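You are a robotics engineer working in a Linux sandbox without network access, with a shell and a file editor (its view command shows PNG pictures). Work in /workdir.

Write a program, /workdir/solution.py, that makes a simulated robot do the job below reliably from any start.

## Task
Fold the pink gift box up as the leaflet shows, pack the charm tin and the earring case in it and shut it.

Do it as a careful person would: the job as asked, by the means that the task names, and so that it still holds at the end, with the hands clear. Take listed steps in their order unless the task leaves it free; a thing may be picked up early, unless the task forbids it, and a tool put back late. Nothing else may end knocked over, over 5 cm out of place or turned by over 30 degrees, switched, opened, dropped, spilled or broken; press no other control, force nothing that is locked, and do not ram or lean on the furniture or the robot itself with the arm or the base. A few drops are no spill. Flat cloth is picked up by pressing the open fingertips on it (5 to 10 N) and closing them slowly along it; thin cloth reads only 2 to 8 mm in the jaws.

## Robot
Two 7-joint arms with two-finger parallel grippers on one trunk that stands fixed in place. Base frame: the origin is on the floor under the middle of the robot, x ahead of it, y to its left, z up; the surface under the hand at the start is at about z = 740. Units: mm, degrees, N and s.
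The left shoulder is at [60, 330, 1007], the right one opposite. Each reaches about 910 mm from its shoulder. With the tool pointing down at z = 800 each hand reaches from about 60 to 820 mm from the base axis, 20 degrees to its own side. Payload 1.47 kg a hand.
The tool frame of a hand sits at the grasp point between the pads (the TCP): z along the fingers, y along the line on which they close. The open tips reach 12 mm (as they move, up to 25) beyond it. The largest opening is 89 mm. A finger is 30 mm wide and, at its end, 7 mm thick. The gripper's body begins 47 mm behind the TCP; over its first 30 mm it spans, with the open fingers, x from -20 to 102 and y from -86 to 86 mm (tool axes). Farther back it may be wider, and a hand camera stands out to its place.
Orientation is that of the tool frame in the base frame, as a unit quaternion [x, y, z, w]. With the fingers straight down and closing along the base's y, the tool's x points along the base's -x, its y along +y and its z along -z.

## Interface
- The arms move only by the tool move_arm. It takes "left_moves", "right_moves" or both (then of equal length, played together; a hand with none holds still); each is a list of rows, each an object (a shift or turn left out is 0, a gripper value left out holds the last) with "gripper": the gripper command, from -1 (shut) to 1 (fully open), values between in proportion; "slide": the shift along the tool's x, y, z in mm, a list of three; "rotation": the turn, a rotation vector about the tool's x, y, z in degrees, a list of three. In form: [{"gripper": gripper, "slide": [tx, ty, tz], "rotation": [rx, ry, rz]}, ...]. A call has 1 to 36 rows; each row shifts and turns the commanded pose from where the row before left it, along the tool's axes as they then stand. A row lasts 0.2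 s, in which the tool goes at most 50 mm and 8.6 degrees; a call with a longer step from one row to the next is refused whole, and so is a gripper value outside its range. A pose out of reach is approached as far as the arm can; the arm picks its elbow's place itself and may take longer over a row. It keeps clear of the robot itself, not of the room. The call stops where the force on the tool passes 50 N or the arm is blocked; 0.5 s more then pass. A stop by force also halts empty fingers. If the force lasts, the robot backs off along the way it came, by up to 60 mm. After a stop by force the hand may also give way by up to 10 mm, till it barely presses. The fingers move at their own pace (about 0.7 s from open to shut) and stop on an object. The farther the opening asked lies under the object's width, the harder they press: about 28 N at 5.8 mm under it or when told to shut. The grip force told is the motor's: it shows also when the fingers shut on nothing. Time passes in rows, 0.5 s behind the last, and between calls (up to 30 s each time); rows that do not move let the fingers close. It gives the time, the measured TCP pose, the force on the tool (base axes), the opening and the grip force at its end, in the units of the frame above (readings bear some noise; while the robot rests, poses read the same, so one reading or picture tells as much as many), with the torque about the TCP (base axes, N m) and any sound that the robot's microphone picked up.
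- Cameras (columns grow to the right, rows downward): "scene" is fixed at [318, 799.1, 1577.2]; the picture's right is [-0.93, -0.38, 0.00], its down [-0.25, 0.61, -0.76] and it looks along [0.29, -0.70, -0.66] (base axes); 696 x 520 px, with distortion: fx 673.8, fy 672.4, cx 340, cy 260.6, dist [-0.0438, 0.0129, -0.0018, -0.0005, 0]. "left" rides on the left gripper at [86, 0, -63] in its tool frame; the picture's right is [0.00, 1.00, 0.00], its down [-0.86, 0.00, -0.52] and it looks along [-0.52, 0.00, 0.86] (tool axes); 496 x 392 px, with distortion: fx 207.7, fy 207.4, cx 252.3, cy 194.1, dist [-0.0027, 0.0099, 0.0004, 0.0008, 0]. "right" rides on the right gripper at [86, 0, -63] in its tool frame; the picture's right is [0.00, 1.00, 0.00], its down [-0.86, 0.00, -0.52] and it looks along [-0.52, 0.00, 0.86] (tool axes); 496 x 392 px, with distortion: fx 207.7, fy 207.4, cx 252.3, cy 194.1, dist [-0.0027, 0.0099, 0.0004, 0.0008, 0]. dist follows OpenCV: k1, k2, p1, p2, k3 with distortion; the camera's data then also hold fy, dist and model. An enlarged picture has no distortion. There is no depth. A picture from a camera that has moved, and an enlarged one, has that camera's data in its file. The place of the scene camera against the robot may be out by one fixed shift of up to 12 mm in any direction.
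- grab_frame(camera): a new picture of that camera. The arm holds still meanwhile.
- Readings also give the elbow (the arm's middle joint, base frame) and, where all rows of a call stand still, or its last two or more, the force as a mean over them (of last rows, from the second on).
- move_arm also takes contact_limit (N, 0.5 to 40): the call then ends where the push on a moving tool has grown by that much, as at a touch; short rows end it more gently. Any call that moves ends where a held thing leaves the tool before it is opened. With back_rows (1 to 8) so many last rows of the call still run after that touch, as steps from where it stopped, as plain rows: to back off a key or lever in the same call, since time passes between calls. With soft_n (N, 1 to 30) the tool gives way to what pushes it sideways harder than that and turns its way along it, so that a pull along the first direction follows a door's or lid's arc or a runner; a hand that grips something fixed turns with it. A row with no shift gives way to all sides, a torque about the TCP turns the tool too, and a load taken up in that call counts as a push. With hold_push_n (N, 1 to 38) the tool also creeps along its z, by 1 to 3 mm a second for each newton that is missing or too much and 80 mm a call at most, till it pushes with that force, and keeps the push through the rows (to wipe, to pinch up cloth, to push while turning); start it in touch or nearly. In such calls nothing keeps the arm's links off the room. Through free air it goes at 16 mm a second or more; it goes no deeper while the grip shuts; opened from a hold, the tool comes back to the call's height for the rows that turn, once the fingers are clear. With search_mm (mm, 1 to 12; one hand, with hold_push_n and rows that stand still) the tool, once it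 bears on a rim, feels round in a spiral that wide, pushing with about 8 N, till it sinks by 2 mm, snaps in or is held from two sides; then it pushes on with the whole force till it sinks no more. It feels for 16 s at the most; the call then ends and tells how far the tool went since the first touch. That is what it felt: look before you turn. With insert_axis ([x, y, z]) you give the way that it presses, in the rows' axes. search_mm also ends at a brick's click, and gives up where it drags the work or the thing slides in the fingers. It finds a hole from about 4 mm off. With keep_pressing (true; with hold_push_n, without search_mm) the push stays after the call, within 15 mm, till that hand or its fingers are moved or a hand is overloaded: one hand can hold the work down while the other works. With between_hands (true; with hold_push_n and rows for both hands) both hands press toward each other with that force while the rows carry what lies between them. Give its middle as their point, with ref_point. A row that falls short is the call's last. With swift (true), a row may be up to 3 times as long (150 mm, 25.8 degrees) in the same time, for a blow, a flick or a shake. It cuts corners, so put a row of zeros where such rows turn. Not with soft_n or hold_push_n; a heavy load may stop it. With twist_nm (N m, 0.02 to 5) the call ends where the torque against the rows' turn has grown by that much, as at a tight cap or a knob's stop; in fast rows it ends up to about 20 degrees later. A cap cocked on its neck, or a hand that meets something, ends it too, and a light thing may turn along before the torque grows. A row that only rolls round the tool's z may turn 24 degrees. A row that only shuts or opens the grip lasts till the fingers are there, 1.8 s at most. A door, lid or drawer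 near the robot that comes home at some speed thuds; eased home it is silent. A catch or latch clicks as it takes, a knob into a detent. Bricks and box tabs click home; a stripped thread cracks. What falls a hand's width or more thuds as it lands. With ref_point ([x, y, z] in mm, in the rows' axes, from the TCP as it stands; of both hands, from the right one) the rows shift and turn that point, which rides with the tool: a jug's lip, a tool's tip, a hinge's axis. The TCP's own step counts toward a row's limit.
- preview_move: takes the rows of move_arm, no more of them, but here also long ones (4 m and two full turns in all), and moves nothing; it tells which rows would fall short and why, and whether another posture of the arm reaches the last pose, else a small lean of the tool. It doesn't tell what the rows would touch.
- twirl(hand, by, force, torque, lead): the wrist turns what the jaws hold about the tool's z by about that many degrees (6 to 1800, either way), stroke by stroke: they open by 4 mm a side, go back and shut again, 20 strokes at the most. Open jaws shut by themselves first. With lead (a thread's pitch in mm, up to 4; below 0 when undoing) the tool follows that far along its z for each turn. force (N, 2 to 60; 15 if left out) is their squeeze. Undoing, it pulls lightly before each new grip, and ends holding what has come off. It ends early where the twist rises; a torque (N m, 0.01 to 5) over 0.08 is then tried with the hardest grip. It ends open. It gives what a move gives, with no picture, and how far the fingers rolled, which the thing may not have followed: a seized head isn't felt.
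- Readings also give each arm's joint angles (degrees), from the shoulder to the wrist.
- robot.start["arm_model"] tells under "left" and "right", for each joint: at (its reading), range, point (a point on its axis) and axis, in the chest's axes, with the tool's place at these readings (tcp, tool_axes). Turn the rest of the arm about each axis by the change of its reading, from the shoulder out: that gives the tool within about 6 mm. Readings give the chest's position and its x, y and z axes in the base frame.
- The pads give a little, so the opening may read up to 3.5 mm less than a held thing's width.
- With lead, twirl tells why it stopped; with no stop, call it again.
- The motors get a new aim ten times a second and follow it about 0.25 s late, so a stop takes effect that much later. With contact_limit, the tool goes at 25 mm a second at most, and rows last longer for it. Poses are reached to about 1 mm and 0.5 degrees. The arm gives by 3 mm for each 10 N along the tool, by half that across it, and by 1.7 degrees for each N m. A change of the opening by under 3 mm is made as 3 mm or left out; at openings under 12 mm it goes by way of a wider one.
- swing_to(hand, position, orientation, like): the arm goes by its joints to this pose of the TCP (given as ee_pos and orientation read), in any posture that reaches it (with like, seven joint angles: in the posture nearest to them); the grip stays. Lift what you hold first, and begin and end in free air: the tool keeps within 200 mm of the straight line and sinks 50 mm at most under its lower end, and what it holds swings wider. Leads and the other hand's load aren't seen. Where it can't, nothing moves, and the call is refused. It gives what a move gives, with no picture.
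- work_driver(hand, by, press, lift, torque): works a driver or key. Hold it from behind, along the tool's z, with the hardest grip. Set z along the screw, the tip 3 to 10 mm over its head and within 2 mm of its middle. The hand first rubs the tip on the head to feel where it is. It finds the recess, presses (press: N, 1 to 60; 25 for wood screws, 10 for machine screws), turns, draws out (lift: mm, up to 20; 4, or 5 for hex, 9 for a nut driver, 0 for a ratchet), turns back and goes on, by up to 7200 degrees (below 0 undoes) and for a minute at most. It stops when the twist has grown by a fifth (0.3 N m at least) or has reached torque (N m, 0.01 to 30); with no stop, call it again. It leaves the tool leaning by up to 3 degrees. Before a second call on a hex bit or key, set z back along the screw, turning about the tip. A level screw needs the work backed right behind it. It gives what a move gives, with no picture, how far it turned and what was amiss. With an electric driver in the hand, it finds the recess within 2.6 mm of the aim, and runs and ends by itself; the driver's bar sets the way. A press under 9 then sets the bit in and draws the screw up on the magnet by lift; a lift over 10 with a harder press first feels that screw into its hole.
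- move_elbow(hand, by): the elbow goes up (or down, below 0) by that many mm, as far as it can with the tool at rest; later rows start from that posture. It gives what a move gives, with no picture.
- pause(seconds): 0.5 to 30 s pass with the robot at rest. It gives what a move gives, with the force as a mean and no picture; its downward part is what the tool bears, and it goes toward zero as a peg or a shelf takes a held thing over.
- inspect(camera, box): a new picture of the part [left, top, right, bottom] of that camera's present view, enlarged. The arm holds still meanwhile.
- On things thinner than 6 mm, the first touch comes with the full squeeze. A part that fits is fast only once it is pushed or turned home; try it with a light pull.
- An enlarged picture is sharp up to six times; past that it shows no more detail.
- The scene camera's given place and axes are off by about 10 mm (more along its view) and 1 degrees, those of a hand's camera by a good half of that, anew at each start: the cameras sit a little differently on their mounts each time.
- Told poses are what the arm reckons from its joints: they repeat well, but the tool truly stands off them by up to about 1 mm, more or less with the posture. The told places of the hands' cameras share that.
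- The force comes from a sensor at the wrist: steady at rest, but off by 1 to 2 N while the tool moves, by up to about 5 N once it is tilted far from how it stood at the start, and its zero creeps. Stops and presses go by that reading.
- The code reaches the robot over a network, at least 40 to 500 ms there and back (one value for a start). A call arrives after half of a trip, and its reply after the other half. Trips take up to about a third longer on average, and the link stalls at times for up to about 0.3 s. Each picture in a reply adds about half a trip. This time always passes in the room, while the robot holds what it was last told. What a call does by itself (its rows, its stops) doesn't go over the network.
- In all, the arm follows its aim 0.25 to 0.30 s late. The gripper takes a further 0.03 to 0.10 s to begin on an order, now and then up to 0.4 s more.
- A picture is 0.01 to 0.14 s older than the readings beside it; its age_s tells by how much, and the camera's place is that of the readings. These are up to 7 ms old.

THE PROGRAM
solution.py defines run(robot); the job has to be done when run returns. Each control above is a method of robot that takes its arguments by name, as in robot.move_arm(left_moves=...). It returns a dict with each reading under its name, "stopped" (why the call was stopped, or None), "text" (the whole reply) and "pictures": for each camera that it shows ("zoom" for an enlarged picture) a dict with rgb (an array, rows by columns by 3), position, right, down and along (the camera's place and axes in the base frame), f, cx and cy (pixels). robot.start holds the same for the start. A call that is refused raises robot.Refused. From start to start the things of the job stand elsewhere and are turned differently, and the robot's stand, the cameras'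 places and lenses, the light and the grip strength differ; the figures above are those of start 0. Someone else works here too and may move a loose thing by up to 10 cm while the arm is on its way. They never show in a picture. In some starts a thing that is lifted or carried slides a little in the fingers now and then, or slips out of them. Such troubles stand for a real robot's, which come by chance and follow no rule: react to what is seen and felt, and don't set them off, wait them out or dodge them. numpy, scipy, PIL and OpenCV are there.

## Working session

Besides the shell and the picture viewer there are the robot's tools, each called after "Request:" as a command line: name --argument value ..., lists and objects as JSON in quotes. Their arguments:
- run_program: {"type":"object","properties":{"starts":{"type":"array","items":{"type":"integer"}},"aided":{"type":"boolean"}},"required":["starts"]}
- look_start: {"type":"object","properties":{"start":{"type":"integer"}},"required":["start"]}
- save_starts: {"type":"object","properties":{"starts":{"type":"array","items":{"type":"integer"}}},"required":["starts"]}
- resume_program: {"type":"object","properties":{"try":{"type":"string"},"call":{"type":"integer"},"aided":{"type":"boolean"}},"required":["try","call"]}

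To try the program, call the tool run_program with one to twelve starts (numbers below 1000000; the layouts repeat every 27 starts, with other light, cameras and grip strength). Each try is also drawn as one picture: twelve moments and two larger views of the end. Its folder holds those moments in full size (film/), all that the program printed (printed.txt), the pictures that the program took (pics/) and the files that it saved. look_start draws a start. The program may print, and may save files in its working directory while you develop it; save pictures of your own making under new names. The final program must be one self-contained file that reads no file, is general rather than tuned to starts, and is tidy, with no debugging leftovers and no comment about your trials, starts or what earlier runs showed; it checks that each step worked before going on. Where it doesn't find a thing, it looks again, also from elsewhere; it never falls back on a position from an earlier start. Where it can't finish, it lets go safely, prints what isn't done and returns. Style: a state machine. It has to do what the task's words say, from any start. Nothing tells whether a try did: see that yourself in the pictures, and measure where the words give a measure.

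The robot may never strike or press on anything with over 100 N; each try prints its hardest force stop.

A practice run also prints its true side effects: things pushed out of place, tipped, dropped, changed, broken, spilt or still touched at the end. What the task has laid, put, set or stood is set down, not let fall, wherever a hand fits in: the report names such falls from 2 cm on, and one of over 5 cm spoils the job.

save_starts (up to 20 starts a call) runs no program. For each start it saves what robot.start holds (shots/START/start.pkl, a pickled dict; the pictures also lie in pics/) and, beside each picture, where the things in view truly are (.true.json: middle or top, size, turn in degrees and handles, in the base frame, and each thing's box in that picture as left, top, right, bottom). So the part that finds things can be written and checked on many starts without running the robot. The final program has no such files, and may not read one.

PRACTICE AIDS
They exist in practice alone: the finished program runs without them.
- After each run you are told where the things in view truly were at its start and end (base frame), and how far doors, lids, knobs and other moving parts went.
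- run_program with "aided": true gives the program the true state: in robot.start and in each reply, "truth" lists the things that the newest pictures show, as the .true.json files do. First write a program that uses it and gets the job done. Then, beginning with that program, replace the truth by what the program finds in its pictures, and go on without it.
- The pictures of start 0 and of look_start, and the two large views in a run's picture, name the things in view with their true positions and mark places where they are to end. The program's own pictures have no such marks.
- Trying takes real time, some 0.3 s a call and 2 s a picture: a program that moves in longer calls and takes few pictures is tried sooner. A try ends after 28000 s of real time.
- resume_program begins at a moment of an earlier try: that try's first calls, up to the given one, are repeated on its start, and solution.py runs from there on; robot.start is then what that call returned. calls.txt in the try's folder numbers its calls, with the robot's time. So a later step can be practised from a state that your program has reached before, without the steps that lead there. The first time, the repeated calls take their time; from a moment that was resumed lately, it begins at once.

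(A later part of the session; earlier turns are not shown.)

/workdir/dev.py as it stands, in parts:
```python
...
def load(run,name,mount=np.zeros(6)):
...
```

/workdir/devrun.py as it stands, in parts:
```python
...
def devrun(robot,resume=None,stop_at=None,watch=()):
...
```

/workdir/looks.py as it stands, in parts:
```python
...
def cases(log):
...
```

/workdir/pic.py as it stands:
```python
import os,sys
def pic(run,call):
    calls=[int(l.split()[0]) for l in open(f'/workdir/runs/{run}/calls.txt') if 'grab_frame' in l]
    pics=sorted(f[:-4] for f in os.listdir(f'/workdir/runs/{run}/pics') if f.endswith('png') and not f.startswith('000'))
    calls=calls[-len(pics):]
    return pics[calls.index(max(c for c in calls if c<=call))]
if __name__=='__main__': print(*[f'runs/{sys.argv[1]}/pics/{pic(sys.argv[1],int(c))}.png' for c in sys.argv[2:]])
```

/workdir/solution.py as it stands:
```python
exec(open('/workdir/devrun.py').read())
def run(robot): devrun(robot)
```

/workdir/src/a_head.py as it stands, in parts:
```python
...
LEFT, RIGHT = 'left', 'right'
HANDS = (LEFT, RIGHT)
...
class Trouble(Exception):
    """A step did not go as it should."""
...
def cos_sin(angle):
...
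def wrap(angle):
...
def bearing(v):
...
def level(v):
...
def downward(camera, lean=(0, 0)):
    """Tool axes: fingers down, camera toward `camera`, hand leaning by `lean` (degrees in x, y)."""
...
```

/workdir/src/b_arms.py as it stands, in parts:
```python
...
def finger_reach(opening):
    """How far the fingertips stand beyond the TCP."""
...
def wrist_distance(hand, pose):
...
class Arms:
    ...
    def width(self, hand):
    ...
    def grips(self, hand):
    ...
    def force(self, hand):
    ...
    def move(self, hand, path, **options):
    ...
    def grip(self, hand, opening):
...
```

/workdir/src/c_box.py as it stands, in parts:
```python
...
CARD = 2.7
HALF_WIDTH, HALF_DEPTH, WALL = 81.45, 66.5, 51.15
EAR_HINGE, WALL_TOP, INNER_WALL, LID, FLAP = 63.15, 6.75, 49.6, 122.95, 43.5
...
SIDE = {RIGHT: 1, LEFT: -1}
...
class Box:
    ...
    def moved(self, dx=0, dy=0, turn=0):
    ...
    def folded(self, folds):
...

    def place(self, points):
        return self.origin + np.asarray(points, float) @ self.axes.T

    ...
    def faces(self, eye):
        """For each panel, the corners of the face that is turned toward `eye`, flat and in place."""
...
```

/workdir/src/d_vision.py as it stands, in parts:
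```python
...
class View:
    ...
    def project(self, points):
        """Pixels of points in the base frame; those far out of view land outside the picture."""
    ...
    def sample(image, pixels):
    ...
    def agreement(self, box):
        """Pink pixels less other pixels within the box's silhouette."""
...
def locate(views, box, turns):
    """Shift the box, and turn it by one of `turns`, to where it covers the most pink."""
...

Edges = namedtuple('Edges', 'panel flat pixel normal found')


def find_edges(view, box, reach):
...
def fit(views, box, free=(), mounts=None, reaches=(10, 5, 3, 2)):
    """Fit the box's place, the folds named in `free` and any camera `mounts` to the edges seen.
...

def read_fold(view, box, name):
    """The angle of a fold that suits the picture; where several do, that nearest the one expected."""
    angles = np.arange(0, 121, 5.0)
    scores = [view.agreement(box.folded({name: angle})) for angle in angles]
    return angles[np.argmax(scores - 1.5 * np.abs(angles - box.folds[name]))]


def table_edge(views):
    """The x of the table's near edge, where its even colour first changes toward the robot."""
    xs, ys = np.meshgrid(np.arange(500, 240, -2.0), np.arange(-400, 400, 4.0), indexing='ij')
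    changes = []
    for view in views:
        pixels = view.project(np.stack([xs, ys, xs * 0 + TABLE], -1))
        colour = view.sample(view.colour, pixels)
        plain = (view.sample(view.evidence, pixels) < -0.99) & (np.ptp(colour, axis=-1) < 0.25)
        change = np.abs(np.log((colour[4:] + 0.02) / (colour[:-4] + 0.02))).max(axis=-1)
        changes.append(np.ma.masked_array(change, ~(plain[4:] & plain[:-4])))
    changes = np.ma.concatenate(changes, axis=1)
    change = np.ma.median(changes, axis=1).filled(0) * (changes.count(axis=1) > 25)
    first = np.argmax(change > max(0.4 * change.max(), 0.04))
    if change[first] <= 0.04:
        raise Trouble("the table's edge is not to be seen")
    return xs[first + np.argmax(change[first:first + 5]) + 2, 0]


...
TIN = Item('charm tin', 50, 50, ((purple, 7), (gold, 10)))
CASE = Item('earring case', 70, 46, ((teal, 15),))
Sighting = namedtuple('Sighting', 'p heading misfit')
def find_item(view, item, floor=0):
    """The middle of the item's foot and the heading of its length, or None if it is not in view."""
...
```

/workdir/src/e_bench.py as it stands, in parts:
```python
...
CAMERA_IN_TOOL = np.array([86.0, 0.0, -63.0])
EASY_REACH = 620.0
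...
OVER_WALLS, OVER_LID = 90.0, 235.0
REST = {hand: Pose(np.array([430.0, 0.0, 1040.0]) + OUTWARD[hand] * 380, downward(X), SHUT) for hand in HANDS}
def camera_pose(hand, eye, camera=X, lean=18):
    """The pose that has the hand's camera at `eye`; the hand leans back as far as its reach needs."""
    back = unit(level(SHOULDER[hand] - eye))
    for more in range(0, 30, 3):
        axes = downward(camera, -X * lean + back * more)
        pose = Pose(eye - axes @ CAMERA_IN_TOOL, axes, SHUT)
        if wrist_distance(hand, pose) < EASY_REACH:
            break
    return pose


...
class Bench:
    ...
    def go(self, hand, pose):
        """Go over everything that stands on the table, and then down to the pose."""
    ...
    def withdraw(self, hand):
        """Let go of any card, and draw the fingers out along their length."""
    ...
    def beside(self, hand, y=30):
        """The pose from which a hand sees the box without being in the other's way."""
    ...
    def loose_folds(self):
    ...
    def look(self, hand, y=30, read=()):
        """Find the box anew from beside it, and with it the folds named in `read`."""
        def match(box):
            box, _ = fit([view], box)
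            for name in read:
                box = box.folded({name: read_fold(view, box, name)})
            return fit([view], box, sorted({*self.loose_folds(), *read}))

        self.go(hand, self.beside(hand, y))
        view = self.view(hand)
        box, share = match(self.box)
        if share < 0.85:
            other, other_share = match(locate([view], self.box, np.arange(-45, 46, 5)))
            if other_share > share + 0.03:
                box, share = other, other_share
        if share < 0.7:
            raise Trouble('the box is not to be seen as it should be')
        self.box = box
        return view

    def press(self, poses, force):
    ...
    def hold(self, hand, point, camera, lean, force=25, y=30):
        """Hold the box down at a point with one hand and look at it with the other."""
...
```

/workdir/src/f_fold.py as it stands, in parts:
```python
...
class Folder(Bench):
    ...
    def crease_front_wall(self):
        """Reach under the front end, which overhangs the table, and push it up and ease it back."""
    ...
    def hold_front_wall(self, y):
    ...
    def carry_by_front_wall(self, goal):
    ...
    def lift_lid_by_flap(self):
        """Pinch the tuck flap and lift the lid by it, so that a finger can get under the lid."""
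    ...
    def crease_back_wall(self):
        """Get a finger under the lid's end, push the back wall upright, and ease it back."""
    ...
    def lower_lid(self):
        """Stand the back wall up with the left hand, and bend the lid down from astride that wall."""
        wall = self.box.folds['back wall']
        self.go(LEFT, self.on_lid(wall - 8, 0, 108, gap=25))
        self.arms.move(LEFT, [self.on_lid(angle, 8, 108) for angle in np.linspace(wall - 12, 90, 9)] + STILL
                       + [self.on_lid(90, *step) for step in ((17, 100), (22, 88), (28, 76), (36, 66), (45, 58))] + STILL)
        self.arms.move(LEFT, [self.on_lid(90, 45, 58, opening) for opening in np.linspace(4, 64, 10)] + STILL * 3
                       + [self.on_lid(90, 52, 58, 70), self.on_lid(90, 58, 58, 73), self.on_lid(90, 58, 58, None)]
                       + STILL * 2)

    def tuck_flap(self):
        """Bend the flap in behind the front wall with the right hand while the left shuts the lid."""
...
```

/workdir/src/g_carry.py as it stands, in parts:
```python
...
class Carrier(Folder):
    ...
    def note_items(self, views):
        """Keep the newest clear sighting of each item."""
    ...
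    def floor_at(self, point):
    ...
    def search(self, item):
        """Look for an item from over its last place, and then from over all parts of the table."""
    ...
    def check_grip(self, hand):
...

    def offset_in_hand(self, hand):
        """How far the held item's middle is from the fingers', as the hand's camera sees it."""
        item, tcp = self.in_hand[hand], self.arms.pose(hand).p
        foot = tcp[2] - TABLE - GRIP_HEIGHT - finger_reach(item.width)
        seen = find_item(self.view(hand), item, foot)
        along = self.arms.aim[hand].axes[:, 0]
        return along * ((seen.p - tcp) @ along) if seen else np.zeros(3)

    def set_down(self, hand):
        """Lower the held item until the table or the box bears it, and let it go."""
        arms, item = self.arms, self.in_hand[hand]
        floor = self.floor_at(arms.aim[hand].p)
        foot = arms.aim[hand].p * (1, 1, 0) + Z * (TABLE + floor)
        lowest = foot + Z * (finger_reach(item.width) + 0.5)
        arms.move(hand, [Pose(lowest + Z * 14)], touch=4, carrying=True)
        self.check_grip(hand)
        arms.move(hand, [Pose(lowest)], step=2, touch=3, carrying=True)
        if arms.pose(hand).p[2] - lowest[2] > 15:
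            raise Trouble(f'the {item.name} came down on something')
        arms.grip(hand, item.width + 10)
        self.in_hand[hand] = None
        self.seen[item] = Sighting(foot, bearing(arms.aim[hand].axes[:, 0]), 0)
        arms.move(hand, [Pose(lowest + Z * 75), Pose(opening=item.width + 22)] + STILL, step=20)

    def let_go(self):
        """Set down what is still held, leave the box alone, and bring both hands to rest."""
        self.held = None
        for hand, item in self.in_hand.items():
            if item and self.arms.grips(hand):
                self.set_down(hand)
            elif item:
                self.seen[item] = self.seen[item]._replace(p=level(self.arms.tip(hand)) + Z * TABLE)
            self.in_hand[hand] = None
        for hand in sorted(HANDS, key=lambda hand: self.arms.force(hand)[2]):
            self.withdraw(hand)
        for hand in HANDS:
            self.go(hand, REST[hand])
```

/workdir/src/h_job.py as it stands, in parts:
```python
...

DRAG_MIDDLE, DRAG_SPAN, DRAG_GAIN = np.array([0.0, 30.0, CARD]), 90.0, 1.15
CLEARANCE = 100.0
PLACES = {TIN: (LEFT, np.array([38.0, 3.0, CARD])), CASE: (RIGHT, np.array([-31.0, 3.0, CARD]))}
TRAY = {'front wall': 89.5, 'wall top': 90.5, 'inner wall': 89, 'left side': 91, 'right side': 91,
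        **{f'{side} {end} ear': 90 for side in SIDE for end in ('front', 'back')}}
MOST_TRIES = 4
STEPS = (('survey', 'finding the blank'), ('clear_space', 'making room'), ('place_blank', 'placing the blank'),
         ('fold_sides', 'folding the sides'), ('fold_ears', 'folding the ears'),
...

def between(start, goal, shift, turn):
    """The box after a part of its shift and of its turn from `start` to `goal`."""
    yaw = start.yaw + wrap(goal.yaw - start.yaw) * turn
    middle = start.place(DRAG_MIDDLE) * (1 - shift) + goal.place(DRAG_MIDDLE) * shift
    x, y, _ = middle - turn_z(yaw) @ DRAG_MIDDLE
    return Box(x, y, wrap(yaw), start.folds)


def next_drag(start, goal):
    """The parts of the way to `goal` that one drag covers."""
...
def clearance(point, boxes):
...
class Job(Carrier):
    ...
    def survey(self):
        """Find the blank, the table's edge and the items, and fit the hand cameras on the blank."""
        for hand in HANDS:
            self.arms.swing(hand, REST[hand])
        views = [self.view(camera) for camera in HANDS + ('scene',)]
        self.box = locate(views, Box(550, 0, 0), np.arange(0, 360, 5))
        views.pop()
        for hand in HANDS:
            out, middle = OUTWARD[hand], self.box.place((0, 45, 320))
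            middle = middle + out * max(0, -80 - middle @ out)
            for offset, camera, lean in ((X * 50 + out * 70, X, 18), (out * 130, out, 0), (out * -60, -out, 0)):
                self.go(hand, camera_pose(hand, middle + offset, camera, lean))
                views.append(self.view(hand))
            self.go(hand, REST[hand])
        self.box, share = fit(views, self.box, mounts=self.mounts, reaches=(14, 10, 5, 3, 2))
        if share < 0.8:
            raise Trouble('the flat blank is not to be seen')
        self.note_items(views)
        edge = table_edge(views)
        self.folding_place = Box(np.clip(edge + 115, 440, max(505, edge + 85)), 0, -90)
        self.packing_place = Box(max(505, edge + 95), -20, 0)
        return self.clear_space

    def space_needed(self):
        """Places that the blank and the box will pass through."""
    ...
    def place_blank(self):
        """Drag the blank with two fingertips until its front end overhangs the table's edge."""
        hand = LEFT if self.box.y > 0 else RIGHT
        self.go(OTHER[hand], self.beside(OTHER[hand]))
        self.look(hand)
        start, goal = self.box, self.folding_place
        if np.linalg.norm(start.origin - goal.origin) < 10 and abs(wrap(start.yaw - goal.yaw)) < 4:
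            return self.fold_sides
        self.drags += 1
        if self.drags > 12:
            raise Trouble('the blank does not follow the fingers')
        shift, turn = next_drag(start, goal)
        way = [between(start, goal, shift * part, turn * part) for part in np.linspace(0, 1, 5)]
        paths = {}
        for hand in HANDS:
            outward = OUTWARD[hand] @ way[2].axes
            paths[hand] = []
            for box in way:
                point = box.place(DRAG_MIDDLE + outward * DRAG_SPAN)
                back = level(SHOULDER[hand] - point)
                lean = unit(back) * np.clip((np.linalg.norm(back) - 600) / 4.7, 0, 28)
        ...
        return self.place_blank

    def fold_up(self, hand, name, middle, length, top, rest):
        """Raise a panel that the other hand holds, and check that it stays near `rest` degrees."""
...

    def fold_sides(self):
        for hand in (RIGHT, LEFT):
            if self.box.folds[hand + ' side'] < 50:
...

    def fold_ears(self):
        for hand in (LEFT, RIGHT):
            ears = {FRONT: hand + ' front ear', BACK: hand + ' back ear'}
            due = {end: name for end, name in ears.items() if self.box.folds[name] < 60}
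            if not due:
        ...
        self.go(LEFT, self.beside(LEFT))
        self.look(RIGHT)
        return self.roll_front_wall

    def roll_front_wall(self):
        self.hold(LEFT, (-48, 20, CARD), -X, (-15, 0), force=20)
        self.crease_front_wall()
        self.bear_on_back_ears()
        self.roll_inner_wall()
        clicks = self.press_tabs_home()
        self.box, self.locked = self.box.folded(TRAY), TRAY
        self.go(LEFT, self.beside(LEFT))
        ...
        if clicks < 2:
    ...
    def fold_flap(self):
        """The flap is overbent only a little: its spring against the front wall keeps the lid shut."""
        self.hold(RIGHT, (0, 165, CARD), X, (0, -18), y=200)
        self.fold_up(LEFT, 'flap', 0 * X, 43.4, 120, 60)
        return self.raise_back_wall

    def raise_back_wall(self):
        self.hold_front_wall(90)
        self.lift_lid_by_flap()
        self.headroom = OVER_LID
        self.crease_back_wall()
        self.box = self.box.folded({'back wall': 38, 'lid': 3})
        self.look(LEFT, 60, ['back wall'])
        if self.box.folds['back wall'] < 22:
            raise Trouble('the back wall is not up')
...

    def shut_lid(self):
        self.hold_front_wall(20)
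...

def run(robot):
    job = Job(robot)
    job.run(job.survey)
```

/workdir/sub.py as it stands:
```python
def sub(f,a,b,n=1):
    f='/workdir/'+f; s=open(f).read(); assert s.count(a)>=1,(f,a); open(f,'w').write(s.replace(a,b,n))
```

View /workdir/my/a.png

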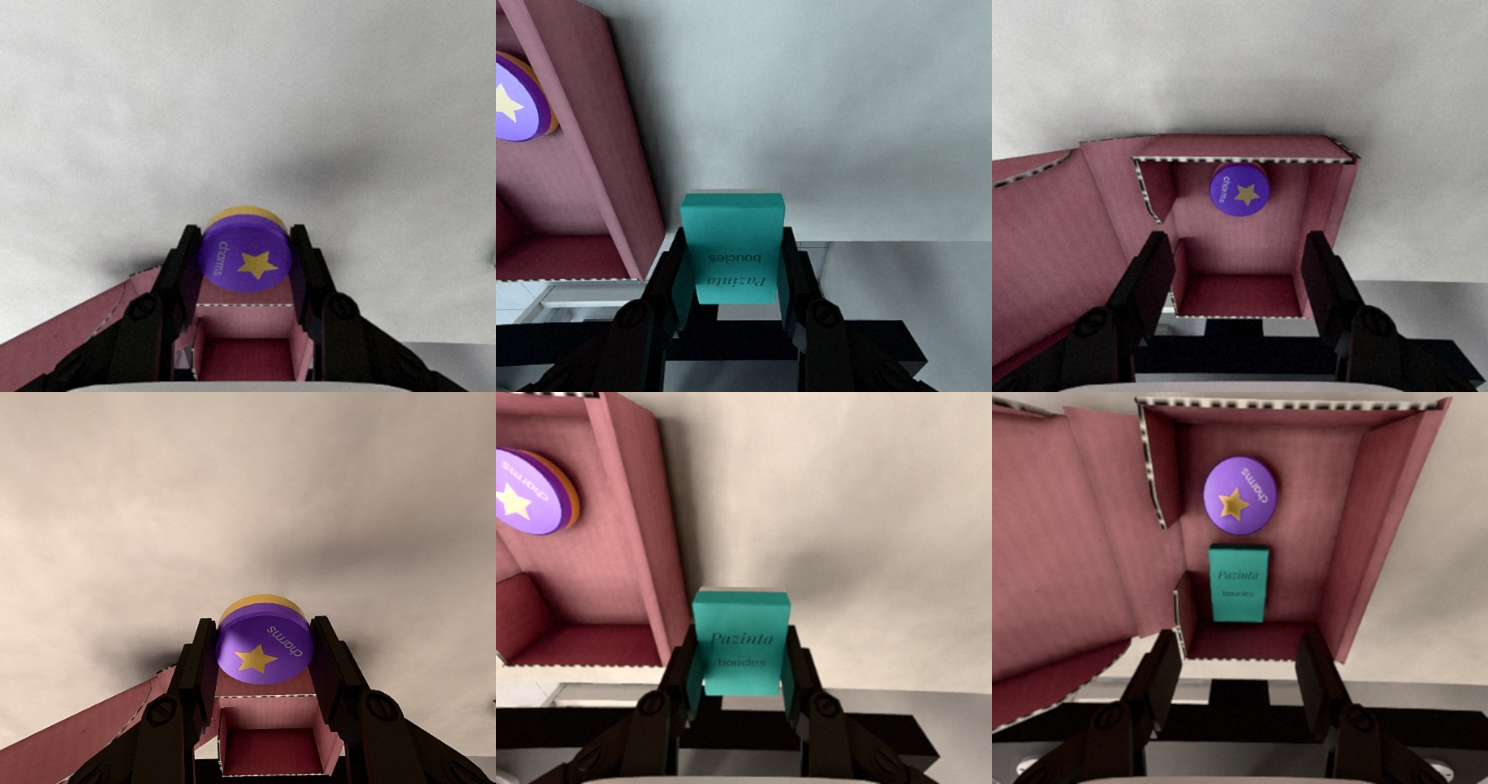

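```bash
cd /workdir; python3 - <<'E'
from sub import sub
s=open('src/d_vision.py').read().rstrip('\n')+'''


def find_in_hand(view, item, tool):
    """How far a held item's middle has slid along the tool's x, from where its two ends are seen."""
    has_colour, depth = item.faces[0]
    xs, ys = np.meshgrid(np.arange(-80, 70, 0.5), (-3, 0, 3))
    points = tool.p + np.stack([xs, ys, 0 * xs], -1) @ tool.axes.T
    covered = xs[0, has_colour(*np.moveaxis(view.sample(view.colour, view.project(points)), -1, 0)).all(axis=0)]
    if len(covered) < 20:
        return 0
    x, _, z = (view.eye - tool.p) @ tool.axes
    far, near = (covered[[0, -1]] - x) / z
    drop = (item.length + near * depth) / (far - near)
    return x - far * drop + item.length / 2 if -8 < drop + z - 10 < 16 else 0


'''
open('src/d_vision.py','w').write(s)
s=open('src/g_carry.py').read()
i=s.index('    def offset_in_hand'); j=s.index('    def let_go')
s=s[:i]+'''    def offset_in_hand(self, hand):
        tool = self.arms.pose(hand)
        return tool.axes[:, 0] * find_in_hand(self.view(hand), self.in_hand[hand], tool)

    def lower(self, hand):
        """Lower the held item until something bears it. False if that isn't the table or the base."""
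        arms, over = self.arms, self.arms.aim[hand].p
        lowest = level(over) + Z * (TABLE + self.floor_at(over) + finger_reach(self.in_hand[hand].width) + 0.5)
        if over[2] < lowest[2] + 14 or arms.move(hand, [Pose(lowest + Z * 14)], touch=4, carrying=True):
            arms.move(hand, [Pose(lowest)], step=2, touch=3, carrying=True)
        return arms.pose(hand).p[2] - lowest[2] < 16

    def release(self, hand):
        arms, item = self.arms, self.in_hand[hand]
        arms.grip(hand, max(item.width, arms.width(hand)) + 10)
        self.forget_load(hand)
        arms.move(hand, [Pose(arms.aim[hand].p + Z * 70), Pose(opening=item.width + 22)] + STILL, step=20)

    def forget_load(self, hand):
        """Note that the hand's item now lies about where the hand is."""
        p, axes, _ = self.arms.pose(hand)
        self.seen[self.in_hand[hand]] = Sighting(level(p) + Z * (TABLE + self.floor_at(p)), bearing(axes[:, 0]), np.inf)
        self.in_hand[hand] = None

    def set_down(self, hand):
        borne = self.lower(hand)
        self.check_grip(hand)
        if not borne:
            raise Trouble(f'the {self.in_hand[hand].name} came down on something')
        self.release(hand)

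    def let_go(self):
        """Set down what is still held, leave the box alone, and bring both hands to rest."""
        self.held = None
        for hand in HANDS:
            if self.in_hand[hand] and self.arms.grips(hand):
                self.lower(hand)
                self.release(hand)
            elif self.in_hand[hand]:
                self.forget_load(hand)
        for hand in sorted(HANDS, key=lambda hand: self.arms.force(hand)[2]):
            self.withdraw(hand)
        for hand in HANDS:
            self.go(hand, REST[hand])


'''
open('src/g_carry.py','w').write(s)
sub('src/e_bench.py','''    for more in range(0, 30, 3):
        axes = downward(camera, -X * lean + back * more)
        pose = Pose(eye - axes @ CAMERA_IN_TOOL, axes, SHUT)
        if wrist_distance(hand, pose) < EASY_REACH:
            break
    return pose
''','''    for more in range(0, 200, 3):
        axes = downward(camera, -X * lean + back * min(more, 21))
        pose = Pose(eye + back * 3 * max(more - 21, 0) - axes @ CAMERA_IN_TOOL, axes, SHUT)
        if wrist_distance(hand, pose) < EASY_REACH:
            break
    return pose
''')
sub('src/e_bench.py','the hand leans back as far as its reach needs."""','it leans and stays back as far as its reach needs."""')
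sub('src/e_bench.py','''        self.go(hand, self.beside(hand, y))
        view = self.view(hand)
        box, share = match(self.box)
        if share < 0.85:
            other, other_share = match(locate([view], self.box, np.arange(-45, 46, 5)))
            if other_share > share + 0.03:
                box, share = other, other_share
        if share < 0.7:
            raise Trouble('the box is not to be seen as it should be')
        self.box = box
        return view
''','''        def guesses():
            yield self.box
            yield locate([view], self.box, np.arange(-45, 46, 5))
            for shift in (X, Y, -X, -Y):
                yield self.box.moved(*shift[:2] * 15)

        self.go(hand, self.beside(hand, y))
        view, best, best_share = self.view(hand), None, 0.6
        for box, share in map(match, guesses()):
            if share > best_share + 0.03:
                best, best_share = box, share
            if best_share > 0.8:
                break
        if not best:
            raise Trouble('the box is not to be seen as it should be')
        self.box = best
        return view
''')
sub('src/h_job.py','''TRAY = {'front wall': 89.5, 'wall top': 90.5, 'inner wall': 89, 'left side': 91, 'right side': 91,
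        **{f'{side} {end} ear': 90 for side in SIDE for end in ('front', 'back')}}
''','''DOUBLE_WALL = {'front wall': 89.5, 'wall top': 90.5, 'inner wall': 89, 'left front ear': 90, 'right front ear': 90}
''')
sub('src/h_job.py',"self.box, self.locked = self.box.folded(TRAY), TRAY","self.box, self.locked = self.box.folded({**DOUBLE_WALL, 'left side': 90, 'right side': 90}), DOUBLE_WALL")
sub('src/h_job.py',"{'back wall': 38, 'lid': 3}","{'back wall': 35, 'lid': 6}")
sub('src/h_job.py',"self.box.folds['back wall'] < 22","self.box.folds['back wall'] < 18")
sub('src/h_job.py','''        self.box, share = fit(views, self.box, mounts''','''        self.box = locate(views[2:], self.box, np.arange(0, 360, 4))
        self.box, share = fit(views, self.box, mounts''')
sub('src/h_job.py','''        self.look(RIGHT)
        self.carry_by_front_wall(self.packing_place.folded(self.box.folds))
        self.go(RIGHT, self.beside(RIGHT))
        self.look(LEFT, 90)
        return self.fold_flap
''','''        self.look(RIGHT)
        if not self.box.is_near(self.packing_place, 15, 6):
            self.carry_by_front_wall(self.packing_place.folded(self.box.folds))
            self.look(RIGHT)
        if not self.box.is_near(self.packing_place, 15, 6):
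            raise Trouble('the box has not followed the hand')
        return self.fold_flap
''')
sub('src/h_job.py',"if np.linalg.norm(start.origin - goal.origin) < 10 and abs(wrap(start.yaw - goal.yaw)) < 4:","if start.is_near(goal, 10, 4):")
sub('src/c_box.py','''    def place(self, points):''','''    def is_near(self, other, shift, turn):
        return np.linalg.norm(self.origin - other.origin) < shift and abs(wrap(self.yaw - other.yaw)) < turn

    def place(self, points):''')
sub('src/h_job.py','''        self.hold(RIGHT, (0, 165, CARD), X, (0, -18), y=200)
        self.fold_up(LEFT, 'flap', 0 * X, 43.4, 120, 60)
''','''        if self.box.folds['flap'] < 45:
            self.hold(RIGHT, (0, 165, CARD), X, (0, -18), y=200)
            self.fold_up(LEFT, 'flap', 0 * X, 43.4, 120, 60)
''')
E
cat > /tmp/a.py <<'E'
exec(open('/workdir/dev.py').read())
from pic import pic
for run,st,cs in (('057_start22','016_267',(278,296)),('056_start21','012_216',(243,261))):
  m=pickle.load(open(f'/workdir/state/{st}.pkl','rb'))[1]['mounts']
  for c,it in zip(cs,(TIN,CASE)):
    n=pic(run,c); v=load(run,n,m[n.split('_')[1]]); p=v.picture
    told=np.column_stack([p['right'],p['down'],p['along']]); C=np.array([[0,1,0],[-.855,0,-.519],[-.519,0,.855]]).T
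    A=told@C.T; tool=Pose(p['position']-A@[86,0,-63],A)
    print(run,n,find_in_hand(v,it,tool))
E
sed -i 's/^    return x - far \* drop + item.length/    print(drop+z); return x - far * drop + item.length/' src/d_vision.py; python3 /tmp/a.py; sed -i 's/print(drop+z); //' src/d_vision.py; ./lg 16 200 | grep -E 'offset|take' | cut -c1-200
```

```text
9.823798418693045
057_start22 324_left -0.5384851622480511
11.3629868423982
057_start22 343_right -3.391542766348465
11.322468058672094
056_start21 290_left -0.8959158272312351
11.596089713685814
056_start21 309_right -2.153396980420524
24 take[('charm', ([658.7, 333.5]), 3.8, [659.0, 333.0, 749.0]), ('earri', ([595.7, -256.3]), 0.2, [596.0, -252.0, 748.0])] l[-324.7 -83.9 2.9] F[-0.1 0.1 0. ] oF[0.2 -0.1 0.2] w49.7 | -118.0 err[-0.5
35 take TROUBLE a finger came down on the earring case | -118.0 err[-0.5 0.6] 0.2 
51 take[('charm', ([686., 350.]), 0, [687.0, 349.0, 748.0]), ('earri', ([564. , -290.3]), 5.2, [563.0, -292.0, 749.0])] r[271.2 124.4 3.9] F[0.1 0.1 0.3] oF[0. -0. -0.] w45.4 | -118.0 err[-0.5 1. ] 0.
273 take[('charm', ([685.9, 349.2]), 3.7, [686.0, 349.0, 749.0]), ('earri', ([626., -305.]), 0, [625.0, -306.0, 748.0])] l[168.6 369. 2.8] F[-0.3 -0.1 0.1] oF[-0.2 -0.1 0.1] w49.7 | 0.0 err[1.9 -0.9] 
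278 offset_in_hand[0. 0. 0.] l[163.6 -0.5 68.9] F[-0.5 0. -0.4] oF[-0.2 0.1 0.2] w49.7 | 0.0 err[1.9 -0.9] 0.9 BW=26/37 LID=15/3 F=63/64 RW=92/93 LW=93/95
292 take[('charm', ([558.8, -19.1]), 4.5, [560.0, -19.0, 751.0]), ('earri', ([625.9, -304.5]), 5.2, [626.0, -307.0, 749.0])] r[104.9 -283.7 3.9] F[0.1 0.2 0.3] oF[-0.4 0.1 -0.1] w45.4 | 0.0 err[0.7 -0
296 offset_in_hand[0. 0. 0.] r[-30.8 -141. 70. ] F[0.2 0.1 -0.3] oF[-0.4 0. -0.1] w45.4 | 0.0 err[0.7 -0.6] 0.1 BW=26/34 LID=15/3 F=63/67 RW=92/94 LW=93/98
```

```bash
cd /workdir; cat > /tmp/a.py <<'E'
exec(open('/workdir/dev.py').read())
from pic import pic
for dep in (15,13,11,9):
 C2=CASE._replace(faces=((teal,dep),)); print(dep)
 for run,st,c,tr in (('057_start22','016_267',289,(626,-307)),('057_start22','016_267',48,(563,-292)),('056_start21','012_216',254,(483,-340)),('057_start22','016_267',296,None),('056_start21','012_216',261,None)):
    m=pickle.load(open(f'/workdir/state/{st}.pkl','rb'))[1]['mounts']
    n=pic(run,c); v=load(run,n,m[n.split('_')[1]]); p=v.picture
    if tr: s=find_item(v,C2); print('  ',n,s.p[:2]-tr,round(s.misfit,1),end='')
    else:
      told=np.column_stack([p['right'],p['down'],p['along']]); C=np.array([[0,1,0],[-.855,0,-.519],[-.519,0,.855]]).T
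      A=told@C.T; tool=Pose(p['position']-A@[86,0,-63],A); print('  hand %.1f'%find_in_hand(v,C2,tool),end='')
 print()
E
python3 /tmp/a.py; grep -A12 -i '"earring case"' shots/21/pics/000_scene.true.json | tr -d ' \n' | cut -c1-300
```

```text
15
   336_right [-0.11  2.51] 5.2   061_right [0.98 1.67] 5.2   302_right [-0.54  2.58] 4.9  hand -3.4  hand -2.2
13
   336_right [-0.07  2.03] 4.1   061_right [1.01 1.19] 4.1   302_right [-0.25  2.11] 3.8  hand -1.5  hand -0.1
11
   336_right [-0.02  1.54] 3.0   061_right [1.05 0.7 ] 3.0   302_right [0.04 1.62] 2.7  hand 0.4  hand 1.9
9
   336_right [0.02 1.03] 1.9   061_right [1.09 0.19] 1.8   302_right [0.33 1.13] 1.6  hand 2.3  hand 4.0
{"time_s":0.0,"things":[{"name":"pinkgiftbox","centre":[529.0,27.0,741.0],"size":[163.0,133.0,3.0],"yaw":-97.0,"tilt":0,"foot_top_z":[740.0,743.0],"box":[295,280,395,348]},{"name":"charmtin","centre":[531.0,275.0,748.0],"size":[50.0,50.0,17.0],"yaw":51.0,"tilt":0,"foot_top_z":[740.0,757.0],"box":[28
```

```bash
cd /workdir; python3 - <<'E'
from sub import sub
sub('src/d_vision.py','(teal, 15)','(teal, 12)')
sub('src/d_vision.py','if -8 < drop + z - 10 < 16 else 0','if 2 < drop + z < 26 else 0')
s=open('src/d_vision.py').read()
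i=s.index('def read_fold'); j=s.index('def table_edge')
s=s[:i]+'''def read_folds(view, box, names):
    """The box with the named folds as suits the picture; where several angles do, those expected."""
    def merit(folds):
        return view.agreement(box.folded(folds)) - 1.5 * sum(abs(folds[n] - box.folds[n]) for n in folds)

    for name in (name for name in PANELS if name in names):
        chain = [n for n in (PANELS[name].parent, name) if n in names]
        step = 5 * len(chain)
        angles = product(*(np.arange((box.folds[n] + 2) % step - 2, 121, step) for n in chain))
        box = box.folded(max((dict(zip(chain, pair)) for pair in angles), key=merit))
    return box


'''+s[j:]
open('src/d_vision.py','w').write(s)
sub('src/a_head.py','namedtuple\n','namedtuple\nfrom itertools import product\n')
sub('src/e_bench.py','''            box, _ = fit([view], box)
            for name in read:
                box = box.folded({name: read_fold(view, box, name)})
''','''            box = read_folds(view, fit([view], box)[0], read)
''')
s=open('src/h_job.py').read()
i=s.index('STEPS = ('); j=s.index('\n\n\ndef between')
s=s[:i]+'''Step = namedtuple('Step', 'words folds', defaults=((),))
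STEPS = {
    'survey': Step('finding the blank'),
    'clear_space': Step('making room'),
    'place_blank': Step('placing the blank'),
    'fold_sides': Step('folding the sides', ('left side', 'right side')),
    'fold_ears': Step('folding the ears', [name for name in PANELS if name.endswith(('side', 'ear'))]),
    'roll_front_wall': Step('locking the front wall', ('left side', 'right side', 'front wall', 'wall top', 'inner wall')),
    'fold_wings': Step("folding the lid's wings", ('left wing', 'right wing')),
    'turn_box': Step('turning the box'),
    'fold_flap': Step('folding the flap', ('flap',)),
    'raise_back_wall': Step('raising the back wall', ('back wall', 'lid')),
    'pack_tin': Step('packing the charm tin'),
    'pack_case': Step('packing the earring case'),
    'shut_lid': Step('shutting the lid', ('back wall', 'lid', 'flap'))}'''+s[j:]
i=s.index('    def shut_lid'); j=s.index('\n\n\ndef run(robot)')
s=s[:i]+'''    def is_shut(self):
        return self.box.folds['back wall'] > 78 and self.box.folds['back wall'] + self.box.folds['lid'] > 174

    def shut_lid(self):
        if not self.is_shut():
            self.hold_front_wall(20)
            self.lower_lid()
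            self.tuck_flap()
            self.box = self.box.folded({'back wall': 88, 'lid': 93, 'flap': 87})
            self.go(RIGHT, REST[RIGHT])
            self.look(LEFT, 0, ['back wall', 'lid'])
        if not self.is_shut():
            raise Trouble('the lid has not stayed shut')
        self.go(LEFT, REST[LEFT])
        return None

    def recover(self, step):
        """Let go, and find out how the box stands and where any item that was lost lies."""
        lost = [item for item in self.in_hand.values() if item]
        self.let_go()
        if self.folding_place:
            for hand in HANDS:
                try:
                    self.look(hand, read=[name for name in step.folds if name not in self.locked])
                    break
                except Trouble:
                    self.go(hand, REST[hand])
        for item in lost:
            self.search(item)

    def run(self, state):
        """Step through the states; one that meets trouble is tried again from a safe pose."""
        troubles, upset = Counter(), False
        while state and troubles[state] < MOST_TRIES:
            step = STEPS[state.__name__]
            try:
                if upset:
                    self.recover(step)
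                state, upset = state(), False
            except (Trouble, self.robot.Refused) as trouble:
                print(f'Trouble in {step.words}: {trouble}')
                troubles[state] += 1
                upset = True
        if state:
            self.give_up(step)

    def give_up(self, step):
        steps = list(STEPS.values())
        print('Not done:', '; '.join(later.words for later in steps[steps.index(step):]))
        try:
            self.let_go()
        except (Trouble, self.robot.Refused) as trouble:
            print('The hands may not be clear:', trouble)'''+s[j:]
open('src/h_job.py','w').write(s)
sub('src/h_job.py','''        self.hold_front_wall(90)
        self.lift_lid_by_flap()
        self.headroom = OVER_LID
        self.crease_back_wall()
        self.box = self.box.folded({'back wall': 35, 'lid': 6})
        self.look(LEFT, 60, ['back wall'])
''','''        if self.box.folds['back wall'] < 18:
            self.hold_front_wall(90)
            self.headroom = OVER_LID
            self.lift_lid_by_flap()
            self.crease_back_wall()
            self.box = self.box.folded({'back wall': 35, 'lid': 6})
            self.look(LEFT, 60, ['back wall', 'lid'])
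''')
sub('src/h_job.py','''        self.look(hand)
        start, goal = self.box, self.folding_place
''','''        self.note_items([self.look(hand)])
        start, goal = self.box, self.folding_place
''')
sub('src/h_job.py','''        shift, turn = next_drag(start, goal)
        way =''','''        if self.drags < 8 and min(clearance(seen.p, self.space_needed()) for seen in self.seen.values()) < 45:
            return self.clear_space
        span, spread = (48, 15) if self.loose_folds() else (90, 0)
        shift, turn = next_drag(start, goal)
        way =''')
sub('src/h_job.py',"outward * DRAG_SPAN","outward * span")
sub('src/h_job.py',"0, 28)\n","0, 28) + box.axes @ outward * spread\n")
sub('src/h_job.py',"DRAG_MIDDLE, DRAG_SPAN, DRAG_GAIN = np.array([0.0, 30.0, CARD]), 90.0, 1.15","DRAG_MIDDLE, DRAG_GAIN = np.array([0.0, 30.0, CARD]), 1.15")
sub('src/h_job.py','''    def fold_sides(self):
''','''    def is_astray(self):
        return not self.box.is_near(self.folding_place, 25, 10)

    def fold_sides(self):
        if self.is_astray():
            return self.place_blank
''')
sub('src/h_job.py','''    def fold_ears(self):
''','''    def fold_ears(self):
        if self.is_astray():
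            return self.place_blank
''')
sub('src/h_job.py','''        self.hold(LEFT, (-48, 20, CARD), -X, (-15, 0), force=20)
        self.crease_front_wall()
''','''        if self.is_astray():
            return self.place_blank
        self.hold(LEFT, (-48, 20, CARD), -X, (-15, 0), force=20)
        self.crease_front_wall()
''')
E
python3 -c "exec(open('/workdir/devrun.py').read())"; cat > /tmp/a.py <<'E'
exec(open('/workdir/looks.py').read().split("if __name__")[0])
for n,v,true in cases(16):
    rd={116:['right side'],139:['left side','left front ear','left back ear'],267:['back wall','lid'],286:['back wall','lid'],323:['back wall','lid'],310:['back wall','lid','flap']}.get(n)
    if not rd: continue
    for prior in ({k:0 for k in rd},{k:88 for k in rd}):
        t=time.time(); b=read_folds(v,fit([v],true.folded(prior))[0],rd); b,sh=fit([v],b,sorted({k for k,a in true.folds.items() if abs(a)>3 and 'wall' not in k}|set(rd)))
        print(n,[(true.folds[k],round(b.folds[k])) for k in rd],round(sh,2),round(b.x-true.x,1),round(b.y-true.y,1),'%.1fs'%(time.time()-t))
E
python3 /tmp/a.py
```

```text
116 [(70.0, 70)] 0.9 1.0 0.2 0.3s
116 [(70.0, 70)] 0.9 1.0 0.2 0.3s
139 [(59.0, 60), (79.0, 0), (91.0, 70)] 0.86 0.5 -0.1 0.9s
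139 [(59.0, 60), (79.0, 88), (91.0, 88)] 0.86 0.5 -0.1 0.9s
267 [(28.0, 38), (16.0, 2)] 0.91 0.5 -0.4 0.7s
267 [(28.0, 22), (16.0, 23)] 0.9 1.1 -0.4 0.7s
286 [(26.0, 20), (15.0, 23)] 0.93 0.4 -1.0 0.6s
286 [(26.0, 21), (15.0, 22)] 0.93 0.4 -1.0 0.7s
310 [(26.0, 14), (15.0, 32), (63.0, 51)] 0.89 0.7 -1.0 1.0s
310 [(26.0, 29), (15.0, 7), (63.0, 102)] 0.79 0.7 -1.0 1.0s
323 [(88.0, 90), (93.0, 89)] 0.93 -1.5 -0.1 0.7s
323 [(88.0, 90), (93.0, 89)] 0.93 -1.4 -0.1 0.7s
```

```bash
cd /workdir; python3 - <<'E'
from sub import sub
sub('src/c_box.py','''    def place(self, points):''','''    def lid_rise(self):
        """The angle at which the lid's end stands over the back wall's hinge."""
        wall = self.folds['back wall']
        return bearing(WALL * cos_sin(wall) + LID * cos_sin(wall + self.folds['lid']))

    def place(self, points):''')
sub('src/h_job.py',"self.box.folds['back wall'] < 18","self.box.lid_rise() < 22",2)
sub('src/f_fold.py',"wall = self.box.folds['back wall']\n","wall = min(self.box.lid_rise(), 35)\n")
E
python3 -c "exec(open('/workdir/devrun.py').read())"
```

```text
(no output)
```

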